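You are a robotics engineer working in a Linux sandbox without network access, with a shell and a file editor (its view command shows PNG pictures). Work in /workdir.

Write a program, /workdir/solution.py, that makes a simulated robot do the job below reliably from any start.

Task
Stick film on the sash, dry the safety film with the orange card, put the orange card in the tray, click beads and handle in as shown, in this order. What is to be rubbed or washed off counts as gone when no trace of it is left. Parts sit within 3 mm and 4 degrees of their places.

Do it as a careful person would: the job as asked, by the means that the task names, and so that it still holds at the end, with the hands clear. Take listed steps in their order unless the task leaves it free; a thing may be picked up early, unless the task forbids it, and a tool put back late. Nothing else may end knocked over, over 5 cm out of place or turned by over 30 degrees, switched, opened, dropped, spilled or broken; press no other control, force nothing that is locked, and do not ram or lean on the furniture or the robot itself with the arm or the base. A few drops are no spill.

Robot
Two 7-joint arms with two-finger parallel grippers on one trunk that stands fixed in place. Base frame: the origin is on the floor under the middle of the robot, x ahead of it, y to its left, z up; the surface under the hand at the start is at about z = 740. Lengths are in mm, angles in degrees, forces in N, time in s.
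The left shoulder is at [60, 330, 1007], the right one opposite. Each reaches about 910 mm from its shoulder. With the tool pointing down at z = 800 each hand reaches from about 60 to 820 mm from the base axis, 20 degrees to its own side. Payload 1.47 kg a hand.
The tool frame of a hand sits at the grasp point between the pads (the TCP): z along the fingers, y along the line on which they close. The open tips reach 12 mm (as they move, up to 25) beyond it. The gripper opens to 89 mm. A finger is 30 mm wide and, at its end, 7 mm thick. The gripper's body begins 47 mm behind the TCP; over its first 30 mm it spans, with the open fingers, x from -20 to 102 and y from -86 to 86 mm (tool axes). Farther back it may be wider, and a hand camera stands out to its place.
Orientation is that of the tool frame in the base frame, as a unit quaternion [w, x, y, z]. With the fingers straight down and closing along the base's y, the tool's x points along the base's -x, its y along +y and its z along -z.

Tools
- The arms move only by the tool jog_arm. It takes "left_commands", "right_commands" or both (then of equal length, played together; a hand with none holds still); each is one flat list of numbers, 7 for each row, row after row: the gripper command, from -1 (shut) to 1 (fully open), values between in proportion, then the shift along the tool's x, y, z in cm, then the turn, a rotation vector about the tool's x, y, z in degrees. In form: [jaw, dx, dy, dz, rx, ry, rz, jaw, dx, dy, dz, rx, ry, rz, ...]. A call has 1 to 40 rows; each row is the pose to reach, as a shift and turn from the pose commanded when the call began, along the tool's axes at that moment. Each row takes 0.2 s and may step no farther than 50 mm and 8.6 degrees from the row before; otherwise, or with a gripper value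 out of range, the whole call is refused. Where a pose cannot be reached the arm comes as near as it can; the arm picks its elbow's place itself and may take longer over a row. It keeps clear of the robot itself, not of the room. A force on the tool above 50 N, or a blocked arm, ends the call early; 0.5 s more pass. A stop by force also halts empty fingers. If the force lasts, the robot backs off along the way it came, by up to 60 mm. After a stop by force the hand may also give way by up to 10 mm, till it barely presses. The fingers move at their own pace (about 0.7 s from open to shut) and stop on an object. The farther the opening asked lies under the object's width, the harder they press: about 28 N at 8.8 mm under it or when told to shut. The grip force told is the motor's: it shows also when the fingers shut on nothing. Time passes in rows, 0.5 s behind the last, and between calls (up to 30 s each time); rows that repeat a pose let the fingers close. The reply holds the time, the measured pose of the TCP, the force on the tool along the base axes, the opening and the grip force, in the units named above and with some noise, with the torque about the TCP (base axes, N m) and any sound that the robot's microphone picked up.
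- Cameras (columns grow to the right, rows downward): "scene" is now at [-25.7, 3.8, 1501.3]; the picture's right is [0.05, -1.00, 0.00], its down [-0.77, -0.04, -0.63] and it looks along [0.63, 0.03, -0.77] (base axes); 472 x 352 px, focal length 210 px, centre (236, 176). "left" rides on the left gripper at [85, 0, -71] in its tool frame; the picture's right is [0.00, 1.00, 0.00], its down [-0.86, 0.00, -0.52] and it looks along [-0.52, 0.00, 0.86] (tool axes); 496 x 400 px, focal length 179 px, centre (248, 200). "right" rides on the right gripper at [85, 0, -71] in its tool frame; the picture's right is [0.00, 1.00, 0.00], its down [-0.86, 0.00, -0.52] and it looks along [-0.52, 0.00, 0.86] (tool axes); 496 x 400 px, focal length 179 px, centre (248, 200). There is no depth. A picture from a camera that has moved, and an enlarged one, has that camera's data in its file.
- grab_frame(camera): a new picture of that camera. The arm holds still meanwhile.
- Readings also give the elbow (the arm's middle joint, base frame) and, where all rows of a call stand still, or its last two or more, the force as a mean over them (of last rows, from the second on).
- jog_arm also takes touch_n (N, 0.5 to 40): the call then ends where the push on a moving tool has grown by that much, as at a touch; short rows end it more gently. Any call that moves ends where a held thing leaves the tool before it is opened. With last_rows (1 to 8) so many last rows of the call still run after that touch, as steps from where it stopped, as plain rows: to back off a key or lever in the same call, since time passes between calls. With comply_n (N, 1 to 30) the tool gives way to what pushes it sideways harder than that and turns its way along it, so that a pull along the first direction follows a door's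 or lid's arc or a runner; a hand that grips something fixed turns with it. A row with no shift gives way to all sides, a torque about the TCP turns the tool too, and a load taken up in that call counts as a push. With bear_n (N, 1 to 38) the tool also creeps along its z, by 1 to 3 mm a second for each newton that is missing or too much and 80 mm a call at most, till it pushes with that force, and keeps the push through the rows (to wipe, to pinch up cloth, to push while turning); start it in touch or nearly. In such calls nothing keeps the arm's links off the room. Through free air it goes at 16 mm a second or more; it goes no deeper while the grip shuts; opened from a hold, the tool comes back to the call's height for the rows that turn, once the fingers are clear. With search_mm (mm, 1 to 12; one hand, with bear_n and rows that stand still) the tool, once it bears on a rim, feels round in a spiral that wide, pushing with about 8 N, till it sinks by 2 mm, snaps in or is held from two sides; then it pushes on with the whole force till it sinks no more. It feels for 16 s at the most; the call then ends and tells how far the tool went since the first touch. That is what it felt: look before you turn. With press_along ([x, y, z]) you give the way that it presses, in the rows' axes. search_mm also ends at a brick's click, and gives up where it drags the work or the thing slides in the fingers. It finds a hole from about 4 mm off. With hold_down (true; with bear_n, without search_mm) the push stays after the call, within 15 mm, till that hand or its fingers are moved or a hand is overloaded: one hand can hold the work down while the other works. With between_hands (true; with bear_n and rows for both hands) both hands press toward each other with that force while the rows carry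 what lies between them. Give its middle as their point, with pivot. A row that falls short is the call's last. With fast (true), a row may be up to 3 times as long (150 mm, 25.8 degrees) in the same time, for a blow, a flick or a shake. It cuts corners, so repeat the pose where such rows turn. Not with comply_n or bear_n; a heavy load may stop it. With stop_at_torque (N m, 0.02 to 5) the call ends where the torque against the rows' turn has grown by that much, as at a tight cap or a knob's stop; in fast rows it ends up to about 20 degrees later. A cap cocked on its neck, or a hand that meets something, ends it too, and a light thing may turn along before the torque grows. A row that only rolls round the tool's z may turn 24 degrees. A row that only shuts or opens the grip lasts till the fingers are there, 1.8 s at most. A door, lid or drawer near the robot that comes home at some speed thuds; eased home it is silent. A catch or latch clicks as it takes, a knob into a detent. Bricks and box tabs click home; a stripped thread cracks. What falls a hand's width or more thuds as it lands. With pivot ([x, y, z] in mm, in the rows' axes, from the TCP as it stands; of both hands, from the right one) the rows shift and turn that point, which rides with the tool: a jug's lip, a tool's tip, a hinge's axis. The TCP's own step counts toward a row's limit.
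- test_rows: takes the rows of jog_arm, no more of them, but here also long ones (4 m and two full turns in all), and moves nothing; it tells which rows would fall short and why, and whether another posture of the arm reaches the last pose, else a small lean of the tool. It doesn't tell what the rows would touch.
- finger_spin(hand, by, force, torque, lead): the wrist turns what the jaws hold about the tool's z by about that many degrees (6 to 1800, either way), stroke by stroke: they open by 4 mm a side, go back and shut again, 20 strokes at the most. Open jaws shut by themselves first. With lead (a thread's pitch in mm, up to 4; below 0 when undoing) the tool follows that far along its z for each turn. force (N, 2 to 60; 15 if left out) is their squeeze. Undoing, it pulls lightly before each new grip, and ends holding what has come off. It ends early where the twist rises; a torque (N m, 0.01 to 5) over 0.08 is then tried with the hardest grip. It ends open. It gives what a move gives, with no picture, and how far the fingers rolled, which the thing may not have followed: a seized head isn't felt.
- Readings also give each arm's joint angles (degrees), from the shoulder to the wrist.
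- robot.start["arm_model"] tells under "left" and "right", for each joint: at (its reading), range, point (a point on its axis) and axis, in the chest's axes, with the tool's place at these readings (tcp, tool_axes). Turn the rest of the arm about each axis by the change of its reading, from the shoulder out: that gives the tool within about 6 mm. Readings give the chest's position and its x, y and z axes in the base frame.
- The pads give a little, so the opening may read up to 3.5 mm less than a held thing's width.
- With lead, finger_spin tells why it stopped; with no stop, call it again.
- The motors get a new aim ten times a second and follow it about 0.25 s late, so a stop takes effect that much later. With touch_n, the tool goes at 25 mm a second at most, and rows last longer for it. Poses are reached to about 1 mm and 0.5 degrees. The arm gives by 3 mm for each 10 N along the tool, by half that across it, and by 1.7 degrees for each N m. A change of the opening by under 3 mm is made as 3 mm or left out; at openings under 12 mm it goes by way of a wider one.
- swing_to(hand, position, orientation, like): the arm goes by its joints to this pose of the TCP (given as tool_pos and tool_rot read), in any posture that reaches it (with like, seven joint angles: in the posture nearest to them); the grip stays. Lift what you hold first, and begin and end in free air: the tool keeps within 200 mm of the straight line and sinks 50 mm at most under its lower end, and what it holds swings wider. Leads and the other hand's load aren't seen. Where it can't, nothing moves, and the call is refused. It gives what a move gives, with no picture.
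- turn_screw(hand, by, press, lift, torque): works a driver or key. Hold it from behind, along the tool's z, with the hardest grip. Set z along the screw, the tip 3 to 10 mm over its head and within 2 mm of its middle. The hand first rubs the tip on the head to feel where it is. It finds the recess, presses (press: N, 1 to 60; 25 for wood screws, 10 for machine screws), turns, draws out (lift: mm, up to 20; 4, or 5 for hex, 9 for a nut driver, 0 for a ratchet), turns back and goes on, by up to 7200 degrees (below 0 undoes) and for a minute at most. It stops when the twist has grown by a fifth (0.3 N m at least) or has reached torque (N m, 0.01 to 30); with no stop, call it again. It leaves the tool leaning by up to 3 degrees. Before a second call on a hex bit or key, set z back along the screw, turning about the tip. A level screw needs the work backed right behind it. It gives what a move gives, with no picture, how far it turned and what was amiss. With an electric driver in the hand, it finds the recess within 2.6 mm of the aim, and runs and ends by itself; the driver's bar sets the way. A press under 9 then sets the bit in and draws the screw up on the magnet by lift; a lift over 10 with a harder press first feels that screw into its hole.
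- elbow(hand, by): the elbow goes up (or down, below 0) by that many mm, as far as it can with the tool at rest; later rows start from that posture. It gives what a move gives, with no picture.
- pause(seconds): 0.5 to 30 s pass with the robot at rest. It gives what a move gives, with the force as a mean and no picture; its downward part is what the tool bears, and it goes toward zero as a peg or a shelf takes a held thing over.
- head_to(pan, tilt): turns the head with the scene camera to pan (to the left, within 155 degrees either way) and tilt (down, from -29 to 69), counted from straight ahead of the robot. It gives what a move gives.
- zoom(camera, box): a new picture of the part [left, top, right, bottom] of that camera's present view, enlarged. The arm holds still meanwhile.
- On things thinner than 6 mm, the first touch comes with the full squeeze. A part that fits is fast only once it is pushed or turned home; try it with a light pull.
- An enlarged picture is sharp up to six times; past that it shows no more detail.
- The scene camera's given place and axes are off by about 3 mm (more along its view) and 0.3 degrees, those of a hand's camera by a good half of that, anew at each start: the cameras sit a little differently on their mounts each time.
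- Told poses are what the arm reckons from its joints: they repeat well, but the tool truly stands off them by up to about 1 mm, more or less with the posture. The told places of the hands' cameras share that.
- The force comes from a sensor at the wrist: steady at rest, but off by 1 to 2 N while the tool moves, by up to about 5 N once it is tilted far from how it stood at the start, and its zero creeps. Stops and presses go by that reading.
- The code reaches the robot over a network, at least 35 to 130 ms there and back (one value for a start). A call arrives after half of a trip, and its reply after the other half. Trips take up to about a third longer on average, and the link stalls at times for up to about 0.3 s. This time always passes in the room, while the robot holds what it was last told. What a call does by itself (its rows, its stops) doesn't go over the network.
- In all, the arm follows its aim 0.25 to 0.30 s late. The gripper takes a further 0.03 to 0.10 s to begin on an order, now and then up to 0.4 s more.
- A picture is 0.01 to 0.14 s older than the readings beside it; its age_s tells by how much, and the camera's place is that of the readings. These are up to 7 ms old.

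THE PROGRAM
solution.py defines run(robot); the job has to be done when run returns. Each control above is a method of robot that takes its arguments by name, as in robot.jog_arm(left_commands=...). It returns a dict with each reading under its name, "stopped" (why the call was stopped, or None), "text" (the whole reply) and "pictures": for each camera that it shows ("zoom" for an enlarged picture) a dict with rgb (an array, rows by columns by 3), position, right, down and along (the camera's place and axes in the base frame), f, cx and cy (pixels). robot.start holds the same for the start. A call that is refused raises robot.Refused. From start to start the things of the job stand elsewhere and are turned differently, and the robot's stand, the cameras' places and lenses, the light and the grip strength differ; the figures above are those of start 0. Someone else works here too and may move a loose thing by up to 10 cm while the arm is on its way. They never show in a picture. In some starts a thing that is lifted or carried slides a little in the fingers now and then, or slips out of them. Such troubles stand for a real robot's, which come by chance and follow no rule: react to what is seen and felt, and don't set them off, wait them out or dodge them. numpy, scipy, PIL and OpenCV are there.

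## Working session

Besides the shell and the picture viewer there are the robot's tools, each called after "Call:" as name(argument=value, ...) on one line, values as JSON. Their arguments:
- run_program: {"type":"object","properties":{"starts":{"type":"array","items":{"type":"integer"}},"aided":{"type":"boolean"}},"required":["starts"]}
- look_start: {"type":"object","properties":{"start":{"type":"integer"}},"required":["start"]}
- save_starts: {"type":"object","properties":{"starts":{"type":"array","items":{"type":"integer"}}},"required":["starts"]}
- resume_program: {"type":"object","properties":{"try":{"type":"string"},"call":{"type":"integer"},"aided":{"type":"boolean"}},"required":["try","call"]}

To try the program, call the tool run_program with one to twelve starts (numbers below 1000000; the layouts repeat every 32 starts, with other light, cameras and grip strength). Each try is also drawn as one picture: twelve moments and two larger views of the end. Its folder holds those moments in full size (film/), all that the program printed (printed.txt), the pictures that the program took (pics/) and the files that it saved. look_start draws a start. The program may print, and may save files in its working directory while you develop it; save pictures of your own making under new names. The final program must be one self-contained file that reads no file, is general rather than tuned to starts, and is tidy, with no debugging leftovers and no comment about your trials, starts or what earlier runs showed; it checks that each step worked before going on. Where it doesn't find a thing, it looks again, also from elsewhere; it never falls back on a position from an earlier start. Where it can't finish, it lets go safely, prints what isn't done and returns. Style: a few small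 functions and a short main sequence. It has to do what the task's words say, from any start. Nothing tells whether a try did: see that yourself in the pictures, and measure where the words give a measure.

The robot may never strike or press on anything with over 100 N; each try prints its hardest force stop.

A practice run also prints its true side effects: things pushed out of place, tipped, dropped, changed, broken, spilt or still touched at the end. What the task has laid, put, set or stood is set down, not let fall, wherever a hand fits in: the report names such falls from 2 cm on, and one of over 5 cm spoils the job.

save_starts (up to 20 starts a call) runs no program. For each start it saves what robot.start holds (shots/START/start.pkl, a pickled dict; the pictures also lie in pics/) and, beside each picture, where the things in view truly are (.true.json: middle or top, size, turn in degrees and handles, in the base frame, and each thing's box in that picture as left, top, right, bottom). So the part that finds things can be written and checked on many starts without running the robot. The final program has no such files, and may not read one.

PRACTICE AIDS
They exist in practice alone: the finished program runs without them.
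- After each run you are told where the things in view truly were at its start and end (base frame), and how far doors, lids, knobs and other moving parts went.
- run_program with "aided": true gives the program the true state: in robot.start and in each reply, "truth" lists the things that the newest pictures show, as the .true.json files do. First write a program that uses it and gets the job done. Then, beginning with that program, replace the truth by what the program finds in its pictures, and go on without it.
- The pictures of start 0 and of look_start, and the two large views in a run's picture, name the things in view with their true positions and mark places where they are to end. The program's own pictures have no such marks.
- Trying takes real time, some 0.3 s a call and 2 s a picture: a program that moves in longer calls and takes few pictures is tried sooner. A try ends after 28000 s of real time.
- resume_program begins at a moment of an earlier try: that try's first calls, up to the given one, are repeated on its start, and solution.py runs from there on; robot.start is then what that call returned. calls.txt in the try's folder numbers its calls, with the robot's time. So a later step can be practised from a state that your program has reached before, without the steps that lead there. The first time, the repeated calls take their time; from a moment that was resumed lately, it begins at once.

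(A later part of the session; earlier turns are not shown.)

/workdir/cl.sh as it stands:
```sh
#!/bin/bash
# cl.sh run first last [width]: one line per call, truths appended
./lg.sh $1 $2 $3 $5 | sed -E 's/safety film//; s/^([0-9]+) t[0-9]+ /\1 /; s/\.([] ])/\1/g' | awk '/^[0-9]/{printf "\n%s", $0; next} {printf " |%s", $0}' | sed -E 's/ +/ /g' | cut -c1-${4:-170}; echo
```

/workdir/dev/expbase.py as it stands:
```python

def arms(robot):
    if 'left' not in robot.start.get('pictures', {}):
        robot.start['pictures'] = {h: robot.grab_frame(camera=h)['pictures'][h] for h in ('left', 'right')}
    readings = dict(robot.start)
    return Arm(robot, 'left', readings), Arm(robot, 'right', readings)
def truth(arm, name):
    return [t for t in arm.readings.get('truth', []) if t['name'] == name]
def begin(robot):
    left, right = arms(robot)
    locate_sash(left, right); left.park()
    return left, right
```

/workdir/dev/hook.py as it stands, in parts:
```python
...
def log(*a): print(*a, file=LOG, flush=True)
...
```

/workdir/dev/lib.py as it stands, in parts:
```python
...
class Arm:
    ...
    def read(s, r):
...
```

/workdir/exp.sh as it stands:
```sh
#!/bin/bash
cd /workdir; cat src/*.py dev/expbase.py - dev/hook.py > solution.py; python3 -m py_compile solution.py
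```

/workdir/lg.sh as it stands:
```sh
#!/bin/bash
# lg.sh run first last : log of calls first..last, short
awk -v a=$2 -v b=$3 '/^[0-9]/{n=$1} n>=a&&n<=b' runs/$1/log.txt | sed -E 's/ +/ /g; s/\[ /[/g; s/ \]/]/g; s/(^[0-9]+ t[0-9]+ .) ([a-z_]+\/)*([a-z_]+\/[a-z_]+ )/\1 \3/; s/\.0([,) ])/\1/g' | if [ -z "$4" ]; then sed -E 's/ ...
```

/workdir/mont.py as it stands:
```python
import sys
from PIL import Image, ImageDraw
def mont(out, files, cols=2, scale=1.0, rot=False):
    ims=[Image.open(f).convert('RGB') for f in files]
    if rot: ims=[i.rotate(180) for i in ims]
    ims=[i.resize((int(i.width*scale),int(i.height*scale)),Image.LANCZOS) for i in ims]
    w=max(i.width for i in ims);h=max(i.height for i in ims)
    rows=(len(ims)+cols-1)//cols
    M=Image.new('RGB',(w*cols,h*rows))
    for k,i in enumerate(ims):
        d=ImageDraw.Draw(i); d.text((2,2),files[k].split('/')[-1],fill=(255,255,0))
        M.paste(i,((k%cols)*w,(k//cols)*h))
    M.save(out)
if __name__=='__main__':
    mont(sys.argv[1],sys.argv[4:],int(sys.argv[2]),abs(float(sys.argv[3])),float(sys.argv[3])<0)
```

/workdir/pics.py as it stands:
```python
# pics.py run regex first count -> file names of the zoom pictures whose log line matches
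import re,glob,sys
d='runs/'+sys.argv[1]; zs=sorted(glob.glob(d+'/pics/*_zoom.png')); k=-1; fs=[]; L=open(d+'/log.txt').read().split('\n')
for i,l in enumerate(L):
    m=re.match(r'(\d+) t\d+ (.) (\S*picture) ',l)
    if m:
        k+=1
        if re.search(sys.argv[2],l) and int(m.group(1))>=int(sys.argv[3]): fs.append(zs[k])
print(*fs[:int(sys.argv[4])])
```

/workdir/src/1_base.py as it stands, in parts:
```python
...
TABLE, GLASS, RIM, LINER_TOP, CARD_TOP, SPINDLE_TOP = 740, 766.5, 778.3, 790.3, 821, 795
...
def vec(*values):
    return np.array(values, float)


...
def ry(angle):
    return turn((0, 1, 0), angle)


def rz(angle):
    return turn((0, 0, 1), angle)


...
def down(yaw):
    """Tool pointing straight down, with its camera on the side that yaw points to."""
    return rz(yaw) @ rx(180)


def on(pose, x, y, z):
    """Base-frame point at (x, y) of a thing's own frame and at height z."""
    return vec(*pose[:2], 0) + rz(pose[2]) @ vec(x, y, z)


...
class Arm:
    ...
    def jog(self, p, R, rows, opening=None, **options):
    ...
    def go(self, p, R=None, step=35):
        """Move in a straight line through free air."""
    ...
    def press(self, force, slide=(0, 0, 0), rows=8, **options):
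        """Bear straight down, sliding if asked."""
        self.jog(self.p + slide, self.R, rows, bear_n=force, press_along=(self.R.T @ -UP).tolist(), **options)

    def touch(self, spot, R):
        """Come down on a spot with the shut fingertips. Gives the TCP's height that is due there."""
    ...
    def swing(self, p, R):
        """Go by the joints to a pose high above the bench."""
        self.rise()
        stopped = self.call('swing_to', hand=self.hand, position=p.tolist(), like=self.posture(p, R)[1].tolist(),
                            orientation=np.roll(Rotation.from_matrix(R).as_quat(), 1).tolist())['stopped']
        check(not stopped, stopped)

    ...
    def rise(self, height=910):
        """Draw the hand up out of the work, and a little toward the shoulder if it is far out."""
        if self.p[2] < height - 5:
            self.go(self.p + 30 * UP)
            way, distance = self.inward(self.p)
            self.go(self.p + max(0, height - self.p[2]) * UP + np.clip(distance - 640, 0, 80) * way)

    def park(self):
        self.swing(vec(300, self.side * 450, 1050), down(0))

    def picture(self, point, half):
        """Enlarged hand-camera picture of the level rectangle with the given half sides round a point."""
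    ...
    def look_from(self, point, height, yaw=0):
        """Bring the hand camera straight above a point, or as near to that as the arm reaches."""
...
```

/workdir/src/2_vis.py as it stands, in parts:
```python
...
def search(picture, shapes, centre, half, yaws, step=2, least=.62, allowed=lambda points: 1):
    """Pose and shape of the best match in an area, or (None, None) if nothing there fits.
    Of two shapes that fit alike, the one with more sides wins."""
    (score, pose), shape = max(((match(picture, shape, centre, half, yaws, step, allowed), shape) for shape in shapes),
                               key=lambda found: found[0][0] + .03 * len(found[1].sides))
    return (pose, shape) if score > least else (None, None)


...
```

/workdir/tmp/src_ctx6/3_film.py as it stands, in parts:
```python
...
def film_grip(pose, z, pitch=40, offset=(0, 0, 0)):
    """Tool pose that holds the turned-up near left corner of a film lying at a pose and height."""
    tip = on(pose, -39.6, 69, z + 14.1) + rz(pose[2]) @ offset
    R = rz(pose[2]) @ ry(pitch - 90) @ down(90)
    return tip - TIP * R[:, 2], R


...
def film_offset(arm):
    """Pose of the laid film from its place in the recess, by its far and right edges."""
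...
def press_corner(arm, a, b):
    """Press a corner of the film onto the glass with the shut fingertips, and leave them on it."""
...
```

```bash
cd /workdir; ./cl.sh 051_start97 30 125 230
```

```text
30 l peel_film/grip [587.6 279.4 819.9] F [-1 0 0] gap 0.3 | T (644, 210, 805) -90 0 (790, 821) rel [-70 25 52]
31 l peel_film [587.7 271.2 850.1] F [0 0 0] gap 0.3 | T (644, 209, 818) -90 18 (782, 855) rel [-66 20 58]
32 l peel_film/go [587.4 229.3 930.1] F [0 0 0] gap 0.3 | T (641, 193, 860) -94 57 (790, 931) rel [-36 -19 86]
33 l peel_film/go [586.6 197.5 996.4] F [1 0 1] gap 0.7 | T (671, 169, 937) -57 62 (863, 1010) rel [-29 -36 97]
34 l unroll_film/go [538.5 -143.2 986.3] F [1 0 0] gap 0.7 | T (624, -173, 929) -56 62 (854, 1003) rel [-30 -33 97]
35 l unroll_film/go [537.7 -141.6 940.3] F [1 0 1] gap 0.7 | T (624, -171, 883) -55 62 (808, 958) rel [-29 -33 98]
36 l unroll_film/go [535.7 -103.2 917.9] F [1 0 0] gap 0.7 | T (622, -131, 860) -54 63 (785, 935) rel [-28 -34 98]
37 l unroll_film/go [533.6 -71.3 886.5] F [1 0 0] gap 0.7 | T (615, -117, 829) -61 61 (766, 891) rel [-46 -25 96]
38 l unroll_film/go [533 -47.3 850] F [1 0 0] gap 0.7 | T (606, -108, 808) -78 41 (766, 850) rel [-61 -3 84]
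39 l unroll_film/go [533.5 -36.5 818] F [0 0 0] gap 0.7 | T (595, -103, 792) -86 24 (766, 818) rel [-66 15 65]
40 l unroll_film/go [532.4 -33 812.4] F [0 0 0] gap 0.7 | T (591, -100, 790) -88 17 (766, 813) rel [-67 20 59]
41 l unroll_film/feel {'t': 2} [533.1 -33 802.7] F [0 0 0] gap 0.7 | T (591, -101, 785) -89 10 (766, 803) rel [-68 23 56]
42 r look_from/swing [540.3 -120 928.2] F [0 0 0] gap 88.7 | T (591, -101, 785) -89 11 (766, 803) rel [21 -20 150]
43 r look_from/go [541.1 -119.6 930.3] F [0 0 0] gap 88.7 | T (590, -101, 785) -89 11 (766, 803) rel [17 -18 153]
44 r film_offset/picture [541.1 -119.6 930.3] F [0 0 0] gap 88.7 | refine [589.03 -100.09 0.42] 1 1.0 | refine [589.64 -101.18 0.04] 1 0.81 | FILM_OFFSET [0.61 -1.09 -0.38]
45 r touch/go [540.5 -119.9 940.7] F [0 0 0] gap 88.7 
46 r touch/grip [540.6 -119.9 940.7] F [0 0 0] gap 0 
47 r touch/go [634.6 -173.4 825.4] F [0 0 0] gap 0 
48 r touch/feel {'t': 3} [635.1 -171.9 790.6] F [0 0 0] gap 0 TOUCH | T (590, -101, 785) -90 8 (766, 803) rel [-44 -71 5]
49 r press_corner/press {'b': 7} [634.9 -172.1 790.5] F [-1 1 6] gap 0 
50 r touch/go [634.2 -172.6 821.2] F [0 0 0] gap 0 
51 r touch/go [635.5 -172.8 825.6] F [0 0 -1] gap 0 
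52 r touch/grip [635.4 -172.7 825.4] F [0 0 0] gap 0 
53 r touch/go [634.3 -26.6 826.5] F [0 1 0] gap 0 
54 r touch/feel {'t': 3} [633.5 -26 795.5] F [0 0 0] gap 0 TOUCH | T (590, -101, 784) -90 6 (766, 802) rel [-44 75 12]
55 r press_corner/press {'b': 7} [633.6 -25.7 794.6] F [-2 -2 8] gap 0 
56 r press_corner/press {'b': 22} [633.8 -25.9 790.8] F [-4 -2 22] gap 0 | T (590, -101, 784) -90 6 (766, 801) rel [-44 75 6]
57 l lay_film/grip [533.8 -32 797.3] F [1 0 0] gap 11.9 | T (590, -101, 781) -90 6 (766, 796) rel [-69 24 54]
58 l lay_film/go [494.4 -33 833.2] F [1 0 0] gap 11.9 | T (590, -101, 769) -90 6 (766, 771) rel [-68 12 115]
59 l lay_film/go [496.1 -31.4 830] F [0 0 0] gap 11.9 
60 l rise/go [496 -32.2 859.9] F [1 0 1] gap 11.9 
61 l rise/go [495 -31.6 940.3] F [1 0 0] gap 11.9 
62 l stick_film/go [496.7 148.9 940.6] F [1 0 0] gap 11.9 
63 l park/swing [300.1 449.2 1050.2] F [0 0 0] gap 11.9 
64 r touch/go [630.5 -28.8 809.6] F [0 0 0] gap 0 
65 r touch/go [634.1 -26 825.8] F [0 0 0] gap 0 
66 r touch/grip [633.9 -25.8 825.6] F [1 0 0] gap 0 
67 r touch/go [543.3 -27.9 824.8] F [1 0 0] gap 0 
68 r touch/feel {'t': 3} [543.5 -26.5 790.6] F [1 0 0] gap 0 TOUCH
69 r press_corner/press {'b': 7} [543.8 -26.2 790.5] F [-3 -2 7] gap 0 
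70 r touch/go [542.9 -26.6 821.9] F [0 0 0] gap 0 
71 r touch/go [544.2 -26.8 825.2] F [0 0 0] gap 0 
72 r touch/grip [544.2 -26.7 825] F [0 0 -1] gap 0 
73 r touch/go [544.8 -173 825.7] F [0 1 0] gap 0 
74 r touch/feel {'t': 3} [544.5 -173.5 790.7] F [0 0 0] gap 0 TOUCH
75 r press_corner/press {'b': 7} [544.7 -173.4 790.6] F [-2 -1 6] gap 0 
76 r rise/go [544.4 -173.9 816.7] F [0 0 0] gap 0 
77 r rise/go [544.9 -172.6 820.7] F [0 0 -1] gap 0 
78 r rise/go [544.7 -173.4 910] F [1 0 -1] gap 0 
79 r look_from/swing [540.8 -119.7 928.4] F [1 0 0] gap 0 
80 r look_from/go [540.6 -119.7 930.9] F [0 0 0] gap 0 
81 r film_offset/picture [540.6 -119.7 930.9] F [0 0 0] gap 0 | refine [589.01 -99.64 0.22] 1 1.0 | refine [589.98 -100.12 -0.37] 1 1.0 | FILM_OFFSET [0.97 -0.47 -0.58]
82 r park/swing [300.2 -449.9 1050.1] F [0 0 -1] gap 0 
83 l look_from/swing [482.6 200.2 1073] F [0 1 0] gap 11.9 
84 l look_from/go [482.7 199.5 1072.7] F [0 0 0] gap 11.9 
85 l look_down/picture [482.7 199.5 1072.7] F [0 0 0] gap 11.9 | match 0.73 [461.1 135.7 0] 749
86 l look_from/swing [392.8 136.4 962.3] F [0 0 0] gap 11.9 
87 l look_from/go [392.8 135.1 961.1] F [0 0 0] gap 11.9 
88 l look_down/picture [392.8 135.1 961.1] F [0 0 0] gap 11.9 | match 0.90 [467.1 135.7 -3] 819 | refine [466.27 135.47 0.03] 1 0.86
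89 l take_card/grip [392.9 135 962.2] F [0 0 0] gap 29.9 
90 l take_card/swing [476.7 135.3 927.3] F [0 0 -1] gap 29.9 
91 l take_card/go [469.6 135.8 853.1] F [0 0 0] gap 29.9 
92 l take_card/feel {'t': 3} [465.6 135.8 818.2] F [0 0 0] gap 29.9 
93 l take/grip [465.6 135.8 818.3] F [0 0 0] gap 7.5 
94 l take_card/go [475.8 135.7 928] F [0 1 0] gap 7.5 | T orange card (473, 135, 895) -90 5 (858, 931) rel [-1 0 33]
95 l wipe/swing [607.1 -101.1 929.9] F [0 0 0] gap 7.5 | T orange card (606, -115, 900) -180 25 (865, 934) rel [-1 -0 33]
96 l wipe/go [606.5 -161.2 853.1] F [1 0 0] gap 7.5 | T orange card (605, -175, 823) 180 25 (788, 857) rel [-1 -0 33]
97 l wipe/feel {'t': 3} [606.3 -161.6 830.2] F [1 -1 1] gap 7.5 TOUCH | T orange card (605, -176, 800) 180 25 (766, 834) rel [-1 0 33]
98 l wipe/press {'b': 6} [606.2 8.3 828.4] F [1 -1 4] gap 8.2 | T orange card (605, -8, 799) 180 29 (765, 832) rel [-1 2 34]
99 l wipe/go [604.8 8.9 854.7] F [1 0 0] gap 8.2 | T orange card (604, -6, 825) 180 27 (791, 859) rel [-1 1 33]
100 l wipe/go [606.7 7.9 857.9] F [1 0 0] gap 7.5 | T orange card (605, -7, 828) 180 27 (794, 862) rel [-2 1 33]
101 l wipe/go [578.2 -160.1 854.6] F [1 0 0] gap 7.5 | T orange card (577, -175, 825) -180 27 (790, 859) rel [-1 1 33]
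102 l wipe/feel {'t': 3} [575.5 -162.1 829.8] F [1 -1 1] gap 7.5 TOUCH | T orange card (575, -177, 800) -180 26 (766, 834) rel [-1 1 33]
103 l wipe/press {'b': 6} [577.1 7.7 828.3] F [1 -2 4] gap 8.2 | T orange card (576, -8, 799) -180 29 (765, 832) rel [-1 2 33]
104 l wipe/go [576.1 8.4 855.2] F [1 -1 0] gap 8.2 | T orange card (575, -7, 825) -180 27 (791, 859) rel [-1 1 34]
105 l wipe/go [576.8 6.9 858.4] F [1 -1 0] gap 8.2 | T orange card (576, -8, 829) -180 27 (795, 862) rel [-1 1 33]
106 l rise/go [576.9 7 888.3] F [1 -1 0] gap 7.5 | T orange card (576, -8, 858) -180 27 (824, 892) rel [-1 0 34]
107 l rise/go [576.7 7.4 959.5] F [1 -1 0] gap 7.5 | T orange card (576, -8, 929) -180 27 (895, 964) rel [-1 1 34]
108 l look_from/swing [523 -100.3 939.3] F [0 0 0] gap 7.5 | T orange card (529, -101, 906) -180 12 (860, 952) rel [-1 0 34]
109 l look_from/go [523 -100.3 939.2] F [0 0 0] gap 7.5 | T orange card (529, -101, 906) 180 12 (860, 952) rel [-1 1 34]
110 l look_down/picture [523 -100.3 939.2] F [0 0 0] gap 7.5 | WET_AREA 0.0
111 l look_from/swing [482.4 199.5 1072.5] F [1 0 0] gap 7.5 | T orange card (488, 199, 1040) 180 12 (994, 1085) rel [-1 0 33]
112 l look_from/go [482.7 200.3 1073] F [0 1 0] gap 7.5 | T orange card (488, 200, 1040) -180 12 (995, 1085) rel [-2 1 33]
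113 l look_down/picture [482.7 200.3 1073] F [0 1 0] gap 7.5 | match 0.87 [459.1 299.7 3] 761
114 l look_from/swing [390.5 300 903.8] F [1 0 -1] gap 7.5 | T orange card (396, 300, 871) -180 12 (826, 917) rel [-1 -0 33]
115 l look_from/go [390.6 299.7 903.7] F [1 0 0] gap 7.5 | T orange card (396, 300, 871) 180 12 (826, 916) rel [-1 -0 33]
116 l look_down/picture [390.6 299.7 903.7] F [1 0 0] gap 7.5 | match 0.85 [461.1 301.7 4] 761 | refine [460 302.54 3.22] 1 0.98
117 l rise/go [390.2 299.1 934] F [0 0 0] gap 7.5 | T orange card (396, 299, 901) 180 12 (856, 947) rel [-1 0 33]
118 l rise/go [390.3 299.2 933.6] F [1 0 0] gap 7.5 | T orange card (396, 299, 901) 180 12 (855, 946) rel [-1 0 33]
119 l stow_card/swing [459.7 309.5 910.5] F [1 -1 0] gap 7.5 | T orange card (460, 284, 888) -177 49 (861, 915) rel [-1 0 34]
120 l stow_card/go [458.8 307.9 834.7] F [1 -1 0] gap 7.5 | T orange card (459, 283, 813) -177 49 (786, 840) rel [-1 0 33]
121 l stow_card/picture [458.8 307.9 834.7] F [1 -1 0] gap 7.5 | T orange card (459, 283, 813) -177 49 (785, 840) rel [-1 0 33] | match 0.85 [460 304.5 2.2] 761
122 l stow_card/feel {'t': 2} [459.8 309 790.8] F [1 -1 0] gap 7.5 TOUCH | T orange card (460, 284, 769) -177 49 (742, 796) rel [-1 0 33]
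123 l stow_card/grip [459.8 309 790.7] F [1 -1 0] gap 25.5 | T orange card (460, 286, 764) -177 57 (741, 788) rel [-1 -4 35]
124 l stow_card/go [459 311.9 786.6] F [1 -1 0] gap 25.5 | T orange card (460, 281, 759) -176 67 (741, 776) rel [-1 6 41]
125 l stow_card/go [459 319.7 779.6] F [1 -1 1] gap 25.5 | T orange card (460, 279, 747) -177 87 (741, 753) rel [-1 19 49]
```

```bash
cd /workdir; ls runs/051_start97/film runs/051_start97/pics | head -50; python3 pics.py 051_start97 'film_offset|look_down' 40 5; python3 pics.py 051_start101 'film_offset|look_down' 40 5;  python3 mont.py tmp/m.png 2 1 $(python3 pics.py 051_start97 'film_offset' 40 2) $(python3 pics.py 051_start97 'look_down' 110 1) $(python3 pics.py 051_start101 'film_offset' 45 1)
```

```text
runs/051_start97/film:
00_0s.png
01_34s.png
02_72s.png
03_120s.png
04_176s.png
05_248s.png
06_343s.png
07_472s.png
08_615s.png
09_761s.png
10_891s.png
11_1015s.png

runs/051_start97/pics:
000_left.json
000_left.png
000_right.json
000_right.png
000_scene.json
000_scene.png
005_scene.json
005_scene.png
008_zoom.json
008_zoom.png
012_zoom.json
012_zoom.png
017_zoom.json
017_zoom.png
020_zoom.json
020_zoom.png
024_zoom.json
024_zoom.png
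027_zoom.json
027_zoom.png
055_zoom.json
055_zoom.png
101_zoom.json
101_zoom.png
106_zoom.json
106_zoom.png
109_zoom.json
109_zoom.png
135_zoom.json
135_zoom.png
139_zoom.json
139_zoom.png
142_zoom.json
142_zoom.png
147_zoom.json
runs/051_start97/pics/055_zoom.png runs/051_start97/pics/101_zoom.png runs/051_start97/pics/106_zoom.png runs/051_start97/pics/109_zoom.png runs/051_start97/pics/135_zoom.png
runs/051_start101/pics/056_zoom.png runs/051_start101/pics/058_zoom.png
```

View /workdir/tmp/m.png

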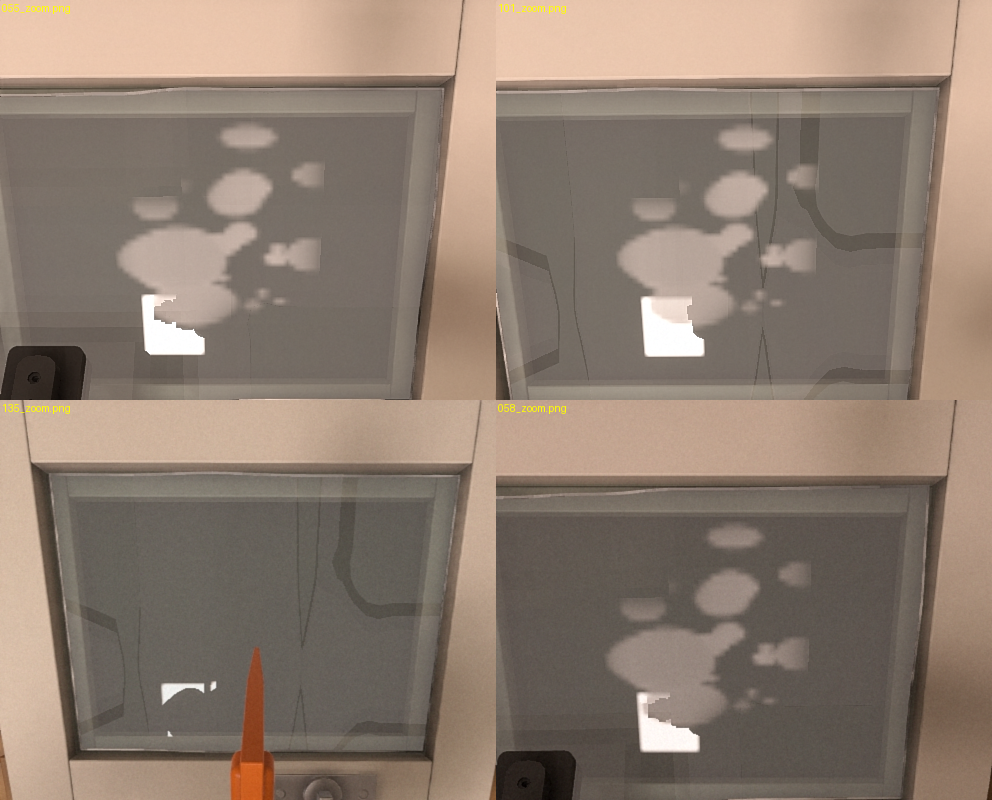

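View /workdir/runs/051_start101/film.png

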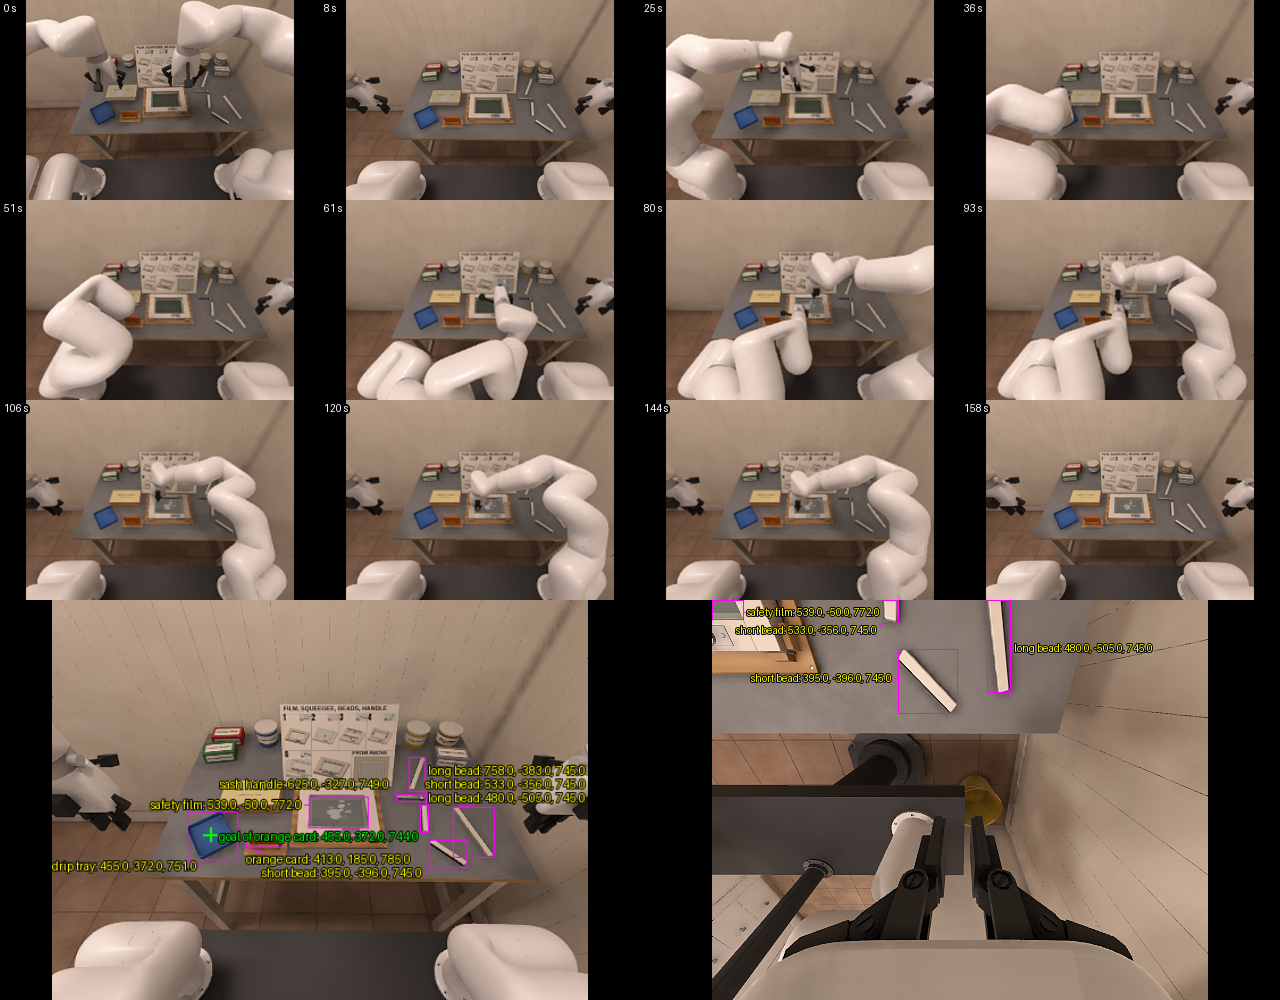

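```bash
cd /workdir; grep -n "seat_bead" runs/051_start97/log.txt | head -1 | cut -c1-40; a=$(grep "seat_bead" runs/051_start97/log.txt | head -1 | cut -d' ' -f1); ./cl.sh 051_start97 $a $((a+28)) 190 | sed -E 's/ rel \[[^]]*\]//g'
cat > fs.py <<'E'
import re,glob,sys
for d in sorted(glob.glob('runs/'+sys.argv[1])):
    try: L=open(d+'/log.txt').read().split('\n')
    except: continue
    offs=[re.sub(r' +',' ',l.split('OFFSET')[1]) for l in L if 'FILM_OFFSET' in l]
    F=[(i,l) for i,l in enumerate(L) if 'T safety film' in l]
    if not offs: continue
    k=next((i for i,l in enumerate(L) if 'touch/go' in l),0)
    sh=lambda l: re.sub(r'\.0','',re.sub(r' rel.*','',l.split('film')[1]))
    pre=[l for i,l in F if i<k][-1]
    hard=[re.search(r'\[(.*?)\]',l).group(1).split()[2] for l in L if "'b': 22" in l and 'press_corner' in l]
    print(d[5:],len(offs)-1,offs[-2] if len(offs)>1 else '',sh(pre),'->',offs[-1],sh(F[-1][1]),hard)
E
python3 fs.py '0[45][1567]_*' | tail -34
```

```text
279:171 t264 r fit_bead/seat_bead/swing 

171 r seat_bead/swing [589.3 -99 896.1] F [0 0 0] gap 10.9 | T long bead (591, -100, 875) 115 0 (865, 885)
172 r seat_bead/go [589.6 -100.7 826.6] F [0 0 0] gap 10.9 | T long bead (591, -102, 806) 115 0 (795, 816)
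173 r seat_bead/feel {'t': 3} [589.5 -99.2 802.1] F [0 0 0] gap 10.9 TOUCH | T long bead (591, -100, 781) 115 0 (771, 791)
174 r regrip/grip [588.3 -99.6 802] F [1 0 0] gap 15 | T long bead (591, -101, 780) 115 2 (767, 794)
175 r regrip/go [589.4 -100.8 796.8] F [0 0 0] gap 15 
176 r take/grip [589.1 -100.6 796.2] F [1 0 0] gap 11.2 | T long bead (591, -102, 781) 116 2 (767, 794)
177 r seat_bead/go [639.2 -99.3 798.5] F [-1 3 0] gap 10.9 | T long bead (640, -100, 783) 90 2 (769, 797)
178 r regrip/grip [639.6 -99.9 799.2] F [0 0 -1] gap 15 | T long bead (639, -100, 780) 91 2 (767, 794)
179 r regrip/go [639.3 -99.9 805.9] F [0 0 0] gap 15 
180 r take/grip [639.2 -99.9 806] F [0 0 0] gap 11.2 | T long bead (640, -100, 780) 90 2 (767, 794)
181 r seat_bead/feel {'t': 7.5} [654.4 -99.3 806.1] F [-4 0 1] gap 11.2 | T (591, -101, 769) -90 6 (766, 771) | T long bead (655, -100, 780) 90 1 (768, 793)
182 r seat_bead/feel {'t': 3} [654.5 -99.2 806] F [-3 0 0] gap 11.2 TOUCH
183 r push_home/press {'b': 26} [654.6 -99 805.6] F [-19 -5 26] gap 10.9 | T long bead (655, -100, 780) 90 1 (768, 792)
184 r push_home/press {'b': 34} [654.5 -98.9 805.7] F [-24 -7 34] gap 10.9 
185 r push_home/press {'b': 2} [654.3 -99 806.1] F [-5 1 2] gap 10.9 
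186 r push_home/is_fast [654.5 -99.4 809.5] F [-4 0 -1] gap 10.9 | T long bead (655, -100, 784) 90 1 (772, 796)
187 r seat_bead/go [641.4 -99.6 809.4] F [1 0 -1] gap 10.9 | T long bead (642, -100, 784) 90 2 (771, 797)
188 r seat_bead/go [639.3 -100 806] F [0 0 0] gap 10.9 | T long bead (640, -100, 780) 91 2 (767, 794)
189 r regrip/grip [639.2 -100.1 806.3] F [0 0 0] gap 15 | T long bead (640, -100, 780) 91 2 (767, 793)
190 r regrip/go [639 -99.9 807.6] F [1 0 0] gap 15 
191 r take/grip [639.1 -99.9 807.6] F [1 0 0] gap 10.9 
192 r seat_bead/feel {'t': 15} [654.7 -99 807.9] F [-8 -2 3] gap 10.9 | T long bead (655, -100, 781) 90 2 (768, 794)
193 r seat_bead/feel {'t': 3} [654.6 -99.1 807.9] F [0 0 -1] gap 10.9 TOUCH
194 r push_home/press {'b': 26} [654.4 -98.8 806.7] F [-15 -5 26] gap 10.9 
195 r push_home/press {'b': 34} [654.5 -98.8 806.5] F [-20 -7 33] gap 10.9 | T long bead (655, -100, 780) 90 2 (768, 792)
196 r push_home/press {'b': 2} [654.4 -99 807] F [-1 -1 2] gap 10.9 | T long bead (655, -100, 780) 90 2 (768, 793)
197 r push_home/is_fast [654.8 -98.9 812.4] F [0 0 -1] gap 10.9 | T long bead (655, -100, 786) 90 2 (773, 798)
198 r seat_bead/go [639.5 -99.2 808.9] F [0 0 0] gap 10.9 | T long bead (640, -100, 782) 90 1 (770, 794)
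199 r regrip/grip [639.6 -99.2 808.9] F [0 0 0] gap 15 

046_start64 1  [ 0.12 -0.97 -0.32]  (589, -102, 785) -90 7 (766, 803) ->  [ 0.64 -1.06 -0.01]  (590, -101, 767) -90 0 (766, 767) []
046_start65 1  [-0.39 -0.54 -0.62]  (589, -101, 784) -90 8 (766, 802) ->  [-1.55 -0.59 -0.09]  (589, -100, 767) -90 0 (766, 767) []
046_start66 1  [ 0.65 -0.74 -0.2 ]  (591, -1, 784) -90 6 (766, 802) ->  [ 1.34 -0.73 -0.2 ]  (590, -2, 767) -90 0 (766, 767) []
046_start67 1  [ 0.44 -0.91 -0.51]  (540, -152, 785) -90 9 (766, 803) ->  [-0.14 -0.64 -0.38]  (539, -152, 767) -90 0 (766, 767) []
046_start68 5  [-0.31 0.74 0.6 ]  (589, -50, 787) -89 9 (766, 807) ->  [ 0.06 -0.15 1.17]  (590, -51, 767) -89 0 (766, 768) ['792.', '793.8']
046_start69 1  [-0.31 -0.32 -0.23]  (539, -51, 785) -90 6 (766, 803) ->  [ 1.11 -0.56 0.02]  (541, -50, 767) -90 0 (766, 767) ['790.6']
046_start70 1  [ 0.83 -0.12 0.87]  (592, -1, 786) -89 6 (766, 805) ->  [ 0.54 -0.49 0.87]  (591, 0, 767) -89 0 (766, 767) []
046_start71 1  [ 0.18 -0.51 -0.92]  (539, -101, 785) -91 8 (766, 803) ->  [ 0.04 -0.45 -0.79]  (538, -101, 767) -90 0 (766, 767) []
047_start71 1  [1.11 0.46 0.21]  (541, -100, 788) -90 10 (766, 810) ->  [-0.64 -0.08 0.06]  (540, -100, 767) -90 0 (766, 767) []
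047_start72 2  [ 0.16 -0.39 0.48]  (641, -101, 787) -90 8 (766, 807) ->  [ 0.61 -0.38 0.88]  (640, -101, 767) -89 0 (766, 767) []
047_start73 1  [ 1.08 -0.4 1.42]  (642, 0, 785) -89 6 (766, 804) ->  [ 2.04 -0.03 -0.55]  (640, 0, 767) -89 0 (766, 767) []
047_start74 1  [ 0.77 -0.01 0.35]  (591, -150, 784) -90 6 (766, 802) ->  [-0.32 0.47 0.02]  (589, -150, 767) -90 0 (766, 767) []
047_start75 1  [-0.77 -0.05 -0.18]  (539, -100, 785) -90 7 (766, 804) ->  [-1.74 0.06 0.03]  (538, -99, 767) -90 0 (766, 767) []
047_start76 2  [-0.12 -0.77 -0.55]  (589, -52, 785) -90 9 (766, 803) ->  [-0.25 -0.64 -0.2 ]  (589, -52, 767) -90 0 (766, 767) []
047_start77 1  [ 0.17 -0.32 -0.06]  (640, -150, 784) -90 6 (766, 802) ->  [-0.01 0.21 0.09]  (640, -151, 767) -90 0 (766, 767) []
047_start79 1  [-0.72 -1.22 -0.19]  (639, -152, 784) -90 6 (766, 801) ->  [-1.08 -0.78 0.05]  (638, -152, 767) -90 0 (766, 767) []
051_start100 1  [ 0.19 -0.62 -0.07]  (590, -51, 785) -90 6 (766, 803) ->  [ 0.66 -0.72 0.28]  (591, -51, 767) -89 0 (766, 767) []
051_start101 1  [ 1.38 -0.18 -0.08]  (540, -50, 785) -89 9 (766, 803) ->  [ 0.06 -0.12 0.72]  (539, -50, 772) -89 0 (766, 778) ['797.7', '797.8']
051_start102 1  [-0.93 -1.38 0.02]  (589, -2, 784) -90 6 (766, 802) ->  [ 2.43 -1.07 0.06]  (590, -1, 767) -90 0 (766, 767) []
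051_start103 2  [-0.72 -0.34 -0.87]  (539, -100, 784) -91 6 (766, 802) ->  [-0.81 1.25 -0.5 ]  (538, -99, 767) -90 0 (766, 767) ['792.8']
051_start96 1  [-0.95 -0.73 -0.07]  (589, -100, 784) -90 6 (766, 802) ->  [-0.28 -0.9 0.32]  (589, -102, 767) -89 0 (766, 767) []
051_start97 1  [ 0.61 -1.09 -0.38]  (590, -101, 785) -89 11 (766, 803) ->  [ 0.97 -0.47 -0.58]  (591, -102, 769) -90 6 (766, 771) ['790.8']
051_start98 1  [ 0.13 -0.19 -0.06]  (590, -1, 784) -90 6 (766, 802) ->  [ 0.26 -0.37 0.22]  (589, -1, 767) -90 0 (766, 767) []
051_start99 1  [-0.57 -0.78 -0.18]  (539, -152, 784) -90 8 (766, 802) ->  [ 0.51 -1.31 0.04]  (541, -151, 767) -90 0 (766, 767) []
```

```bash
cd /workdir; sed -n '56,66p;80,84p' runs/051_start101/calls.txt | cut -c1-200; sed -n '80,84p' runs/051_start97/calls.txt | cut -c1-200; grep -m3 -A1 "refine" runs/051_start101/log.txt | cut -c1-120;  grep -m4 "refine" runs/051_start97/log.txt | cut -c1-120; cat last.sh mk.sh; grep -A12 '"safety film"' shots/0/*/*scene*.true.json 2>/dev/null | head -40; ls shots/0 shots/0/pics
```

```text
56 93.2 s jog_arm
57 95.1 s jog_arm
58 96.0 s jog_arm
59 98.8 s jog_arm
60 99.6 s jog_arm
61 100.8 s jog_arm
62 102.9 s jog_arm
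63 105.9 s swing_to
64 106.7 s jog_arm
65 107.5 s jog_arm
66 108.9 s jog_arm
80 130.8 s jog_arm
81 134.9 s jog_arm
82 137.2 s jog_arm
83 139.0 s jog_arm
84 143.6 s jog_arm
80 133.1 s jog_arm
81 133.1 s zoom
82 135.9 s swing_to
83 138.3 s swing_to
84 139.1 s jog_arm
      refine [542.11 -48.23   0.14] 1.0058 1.0
8 t14 r locate_sash/measure_sash/look_down/look_from/swing  [ 542.2 -116.3  980.8] F [0 0 0] gap 88.8 q [ 15   7   5 107
--
      refine [539.01 -48.49   0.07] 1.0044 1.0
11 t18 r locate_sash/park/swing  [ 299.7 -450.  1050.1] F [0 0 0] gap 88.8 q [ -1 -44 -17 138 -12  85 -13]  
--
      refine [540.1  -49.38   0.13] 0.9831 1.0
15 t24 l locate_sash/measure_sash/look_down/look_from/swing  [540.2  18.6 981.5] F [0 0 0] gap 88.8 q [ 16  15  14  98  
      refine [ 589.9  -100.18    0.34] 1.0044 1.0
      refine [589.08 -98.98   0.28] 1.0057 1.0
      refine [ 589.47 -101.62    0.08] 0.9955 1.0
      refine [590.07 -98.31   0.06] 0.9957 1.0
#!/bin/bash
ls -d runs/*start* | tail -1
#!/bin/bash
cat dev/lib.py dev/kin.py dev/ch.py - > solution.py
{"time_s": 0.0, "things": [{"name": "safety film", "centre": [644.0, 210.0, 790.0], "size": [196.0, 136.0, 0.0], "yaw": -90.0, "tilt": 0, "foot_top_z": [790.0, 791.0], "box": [175, 149, 221, 172]}, {"name": "orange card", "centre": [463.0, 135.0, 785.0], "size": [100.0, 8.0, 72.0], "yaw": -90.0, "tilt": 5, "foot_top_z": [749.0, 821.0], "box": [197, 186, 223, 199]}, {"name": "tray", "top": [512.0, 312.0, 744.0], "size": [116.0, 130.0], "yaw": -102.0}, {"name": "long bead", "centre": [778.0, -457.0, 745.0], "size": [199.0, 11.0, 20.0], "yaw": -91.0, "tilt": 90, "foot_top_z": [740.0, 751.0], "box": [313, 149, 353, 154]}, {"name": "short bead", "centre": [423.0, -88.0, 745.0], "size": [11.0, 116.0, 20.0], "yaw": -173.0, "tilt": 90,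 "foot_top_z": [740.0, 751.0], "box": [250, 205, 278, 212]}, {"name": "long bead", "centre": [735.0, -358.0, 745.0], "size": [199.0, 11.0, 20.0], "yaw": -88.0, "tilt": 90, "foot_top_z": [740.0, 751.0], "box": [303, 155, 336, 159]}, {"name": "short bead", "centre": [438.0, -338.0, 745.0], "size": [11.0, 116.0, 20.0], "yaw": 168.0, "tilt": 90, "foot_top_z": [740.0, 751.0], "box": [309, 203, 339, 213]}, {"name": "sash handle", "centre": [617.0, -383.0, 749.0], "size": [106.0, 21.0, 18.0], "yaw": 42.0, "tilt": 0, "foot_top_z": [740.0, 758.0], "box": [315, 167, 336, 183]}, {"name": "small sash", "centre": [590.0, -100.0, 773.0], "size": [270.0, 210.0, 45.0], "yaw": -90.0, "tilt": 0, "foot_top_z": [750.0, 795.0], "box": [235, 155, 299, 196]}]}
shots/0:
pics
start.pkl

shots/0/pics:
000_left.json
000_left.png
000_left.true.json
000_right.json
000_right.png
000_right.true.json
000_scene.json
000_scene.png
000_scene.true.json
```

```bash
cd /workdir; ./exp.sh <<'E'
def run(robot):
    left, right = arms(robot)
    left.sash = right.sash = vec(590, -100, 0); left.opening = 12; right.opening = 0
    def peek():
        right.look_from(on(right.sash, 20, -20, GLASS), 250); film_offset(right)
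        R = down(0) @ ry(15)
        right.swing(on(right.sash, -60, 0, 900), ry(-45) @ down(0)); right.go(on(right.sash, -40, 0, 830), ry(-45) @ down(0))
        right.picture(on(right.sash, 50, 0, GLASS), (40, 100)); right.rise()
    peek()
    for x in (30, 48):
      for y in (-70, -35, 0, 35, 70):
        spot = on(right.sash, x, y, GLASS)
        lv = right.touch(spot, down(0)); log('      LEVEL', x, y, round(right.p[2] - lv, 1))
    peek()
    spot = on(right.sash, 50, -60, GLASS)
    right.touch(spot, down(0)); right.press(10, vec(0, 140, 0), rows=22)
    peek()
E
```

```text
(no output)
```

Call:
resume_program(try="051_start97", call=82, aided=true)

```text
start 97: the program ran to its end; ended at 242 s after 76 calls; force stops 0; side effects: none; picture: runs/052_start97/film.png
truly, at the start (base frame, mm): safety film middle [644.0, 210.0, 790.0], turned -90.0 degrees; orange card middle [463.0, 135.0, 785.0], turned -90.0 degrees; tray top [458.0, 302.0, 744.0], turned -87.0 degrees; long bead middle [491.0, -311.0, 745.0], turned -4.0 degrees; short bead middle [538.0, -455.0, 745.0], turned -3.0 degrees; long bead middle [738.0, -444.0, 750.0], turned -94.0 degrees; short bead middle [439.0, -118.0, 745.0], turned -1.0 degrees; sash handle middle [788.0, -418.0, 749.0], turned 104.0 degrees; small sash middle [590.0, -100.0, 773.0], turned -90.0 degrees; drip tray middle [458.0, 302.0, 751.0], turned -87.0 degrees
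truly, at the end (base frame, mm): safety film middle [591.0, -101.0, 769.0], turned -90.0 degrees; orange card middle [463.0, 135.0, 785.0], turned -90.0 degrees; tray top [458.0, 302.0, 744.0], turned -87.0 degrees; long bead middle [491.0, -311.0, 745.0], turned -4.0 degrees; short bead middle [538.0, -455.0, 745.0], turned -3.0 degrees; long bead middle [738.0, -444.0, 750.0], turned -94.0 degrees; short bead middle [439.0, -118.0, 745.0], turned -1.0 degrees; sash handle middle [788.0, -418.0, 749.0], turned 104.0 degrees; small sash middle [590.0, -100.0, 773.0], turned -90.0 degrees; drip tray middle [458.0, 302.0, 751.0], turned -87.0 degrees; sash leaflet middle [925.0, -105.0, 873.0], turned -90.0 degrees
```

```bash
cd /workdir; grep -E "LEVEL|T safety|OFFSET|press" runs/052_start97/log.txt | sed -E 's/ +/ /g; s/ q \[.*//' | cut -c1-150; python3 mont.py tmp/m.png 2 1 $(ls runs/052_start97/pics/*_zoom.png | tail -6)
```

```text
 T safety film (590.0, -101.0, 769.0) -90.0 6 (766.0, 771.0) rel [ 15. -21. 166.]
 FILM_OFFSET [ 0.89 -0.39 -0.59]
 LEVEL 30 -70 0.0
 LEVEL 30 -35 0.2
 LEVEL 30 0 2.5
 LEVEL 30 35 2.4
 LEVEL 30 70 -0.1
 LEVEL 48 -70 0.2
 LEVEL 48 -35 -0.2
 LEVEL 48 0 2.4
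 LEVEL 48 35 2.7
 LEVEL 48 70 -0.1
 FILM_OFFSET [ 0.95 -0.39 -0.62]
63 t228 r press {'b': 10} [643.7 -23.8 790.4] F [ 0 -6 9] gap 0.0
 T safety film (591.0, -101.0, 769.0) -90.0 6 (766.0, 771.0) rel [-52. 77. 21.]
 FILM_OFFSET [ 0.93 -0.37 -0.62]
```

View /workdir/tmp/m.png

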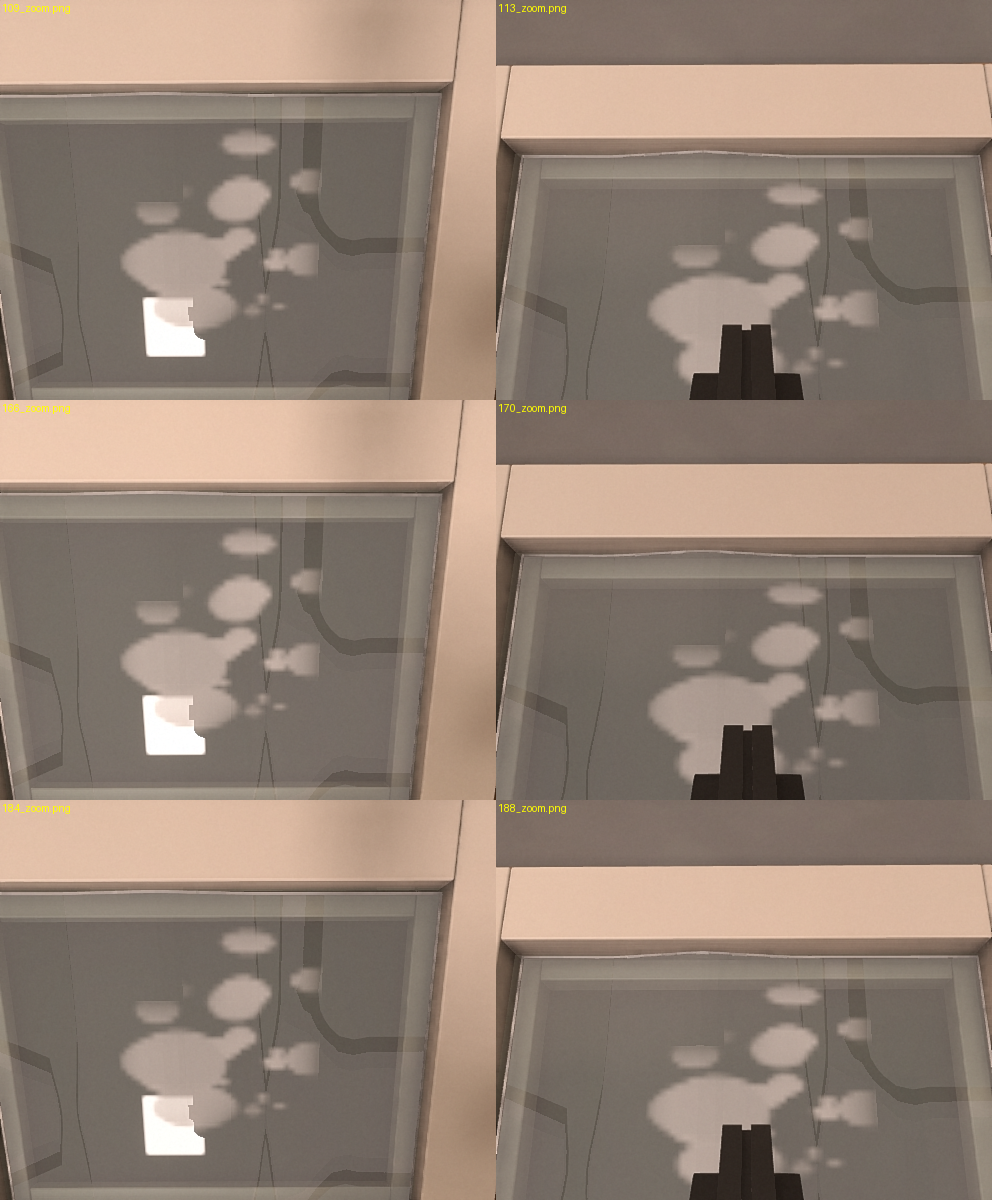

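```bash
cd /workdir; ./exp.sh <<'E'
def run(robot):
    left, right = arms(robot)
    left.sash = right.sash = vec(590, -100, 0); left.opening = 12; right.opening = 0
    def peek():
        right.rise(); right.look_from(on(right.sash, 20, -20, GLASS), 250); film_offset(right)
    peek()
    spot = on(right.sash, 50, 20, GLASS)
    lv = right.touch(spot, down(0)); log('      LEVEL', round(right.p[2] - lv, 1))
    for f in (8, 15, 22, 30, 38):
        right.press(f, rows=12); log('      LEVEL', f, round(right.p[2] - lv, 1))
    peek()
    lv = right.touch(spot, down(0)); log('      LEVEL', round(right.p[2] - lv, 1))
    right.press(25, vec(0, 60, 0), rows=22)
    peek()
E
```

```text
(no output)
```

Call:
resume_program(try="051_start97", call=82, aided=true)

```text
start 97: the program ran to its end; ended at 183 s after 30 calls; force stops 1, the hardest at 50 N; side effects: none; picture: runs/053_start97/film.png
truly, at the start (base frame, mm): safety film middle [644.0, 210.0, 790.0], turned -90.0 degrees; orange card middle [463.0, 135.0, 785.0], turned -90.0 degrees; tray top [458.0, 302.0, 744.0], turned -87.0 degrees; long bead middle [491.0, -311.0, 745.0], turned -4.0 degrees; short bead middle [538.0, -455.0, 745.0], turned -3.0 degrees; long bead middle [738.0, -444.0, 750.0], turned -94.0 degrees; short bead middle [439.0, -118.0, 745.0], turned -1.0 degrees; sash handle middle [788.0, -418.0, 749.0], turned 104.0 degrees; small sash middle [590.0, -100.0, 773.0], turned -90.0 degrees; drip tray middle [458.0, 302.0, 751.0], turned -87.0 degrees
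truly, at the end (base frame, mm): safety film middle [591.0, -101.0, 769.0], turned -90.0 degrees; orange card middle [463.0, 135.0, 785.0], turned -90.0 degrees; tray top [458.0, 302.0, 744.0], turned -87.0 degrees; long bead middle [491.0, -311.0, 745.0], turned -4.0 degrees; short bead middle [538.0, -455.0, 745.0], turned -3.0 degrees; long bead middle [738.0, -444.0, 750.0], turned -94.0 degrees; short bead middle [439.0, -118.0, 745.0], turned -1.0 degrees; sash handle middle [788.0, -418.0, 749.0], turned 104.0 degrees; small sash middle [590.0, -100.0, 773.0], turned -90.0 degrees; drip tray middle [458.0, 302.0, 751.0], turned -87.0 degrees; sash leaflet middle [925.0, -105.0, 873.0], turned -90.0 degrees
```

```bash
cd /workdir; grep -E "LEVEL|T safety|OFFSET|press" $(./last.sh)/log.txt | sed -E 's/ +/ /g; s/ q \[.*//' | cut -c1-150
```

```text
 T safety film (590.0, -101.0, 769.0) -90.0 6 (766.0, 771.0) rel [ 14. -20. 167.]
 FILM_OFFSET [ 0.95 -0.37 -0.62]
 LEVEL 3.7
8 t150 r press {'b': 8} [640.6 -79.7 794. ] F [-2 -2 8] gap 0.0
 LEVEL 8 3.5
9 t152 r press {'b': 15} [640.7 -79.6 793.9] F [-6 -3 15] gap 0.0
 LEVEL 15 3.4
10 t156 r press {'b': 22} [640.8 -79.4 793.7] F [-10 -5 23] gap 0.0
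 T safety film (591.0, -101.0, 769.0) -90.0 6 (766.0, 771.0) rel [-50. 21. 25.]
 LEVEL 22 3.2
11 t159 r press {'b': 30} [640.9 -79.3 793.5] F [-13 -7 29] gap 0.0
 LEVEL 30 3.0
12 t162 r press {'b': 38} [641.1 -79.2 793.3] F [-18 -9 38] gap 0.0
 LEVEL 38 2.8
 FILM_OFFSET [ 0.94 -0.34 -0.6 ]
 LEVEL 3.8
23 t178 r press {'b': 25} [644.8 -64.8 792.5] F [-2 0 2] gap 0.0
 FILM_OFFSET [ 1.04 -0.42 -0.58]
```

```bash
cd /workdir; cat >> dev/expbase.py <<'E'
def resumed(robot, x0, y0):
    left, right = arms(robot)
    left.sash = right.sash = vec(x0, y0, 0)
    for a in (left, right): a.opening = 0 if a.gap < 3 else a.gap
    return left, right
def sideview(right):
    right.rise()
    R = rz(90) @ ry(-35) @ down(0)
    right.go(on(right.sash, 20, -150, 900), R); right.go(on(right.sash, 20, -110, 835), R)
    right.picture(on(right.sash, 0, 50, GLASS), (80, 110))
    right.go(on(right.sash, 20, -150, 900), R)
E
./exp.sh <<'E'
def run(robot):
    left, right = resumed(robot, 590, -100)
    right.look_from(on(right.sash, 20, 30, GLASS), 250); right.picture(on(right.sash, 0, 0, GLASS), (75, 105))
    sideview(right)
    right.look_from(on(right.sash, 20, -20, GLASS), 250); film_offset(right)
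    press_corner(right, 1, -1)
    right.rise(); right.look_from(on(right.sash, 20, -20, GLASS), 250); film_offset(right)
    for k in range(3):
        left.jog(left.p + (-2, 2, 0), left.R, 3); film_offset(right)
    sideview(right); right.park()
    place = left.sash
    for angle, pitch in ((8, 36), (20, 28), (35, 20), (50, 15), (65, 15)):
        sin, cos = np.sin(np.radians(angle)), np.cos(np.radians(angle))
        left.jog(*film_grip(place, GLASS, pitch, (10 * sin, -170 * (1 - cos) - 12 * sin, 170 * sin)), 12, comply_n=4)
    left.jog(*film_grip(place, GLASS, 15, (10, -110, 200)), 12, comply_n=4)
E
```

```text
(no output)
```

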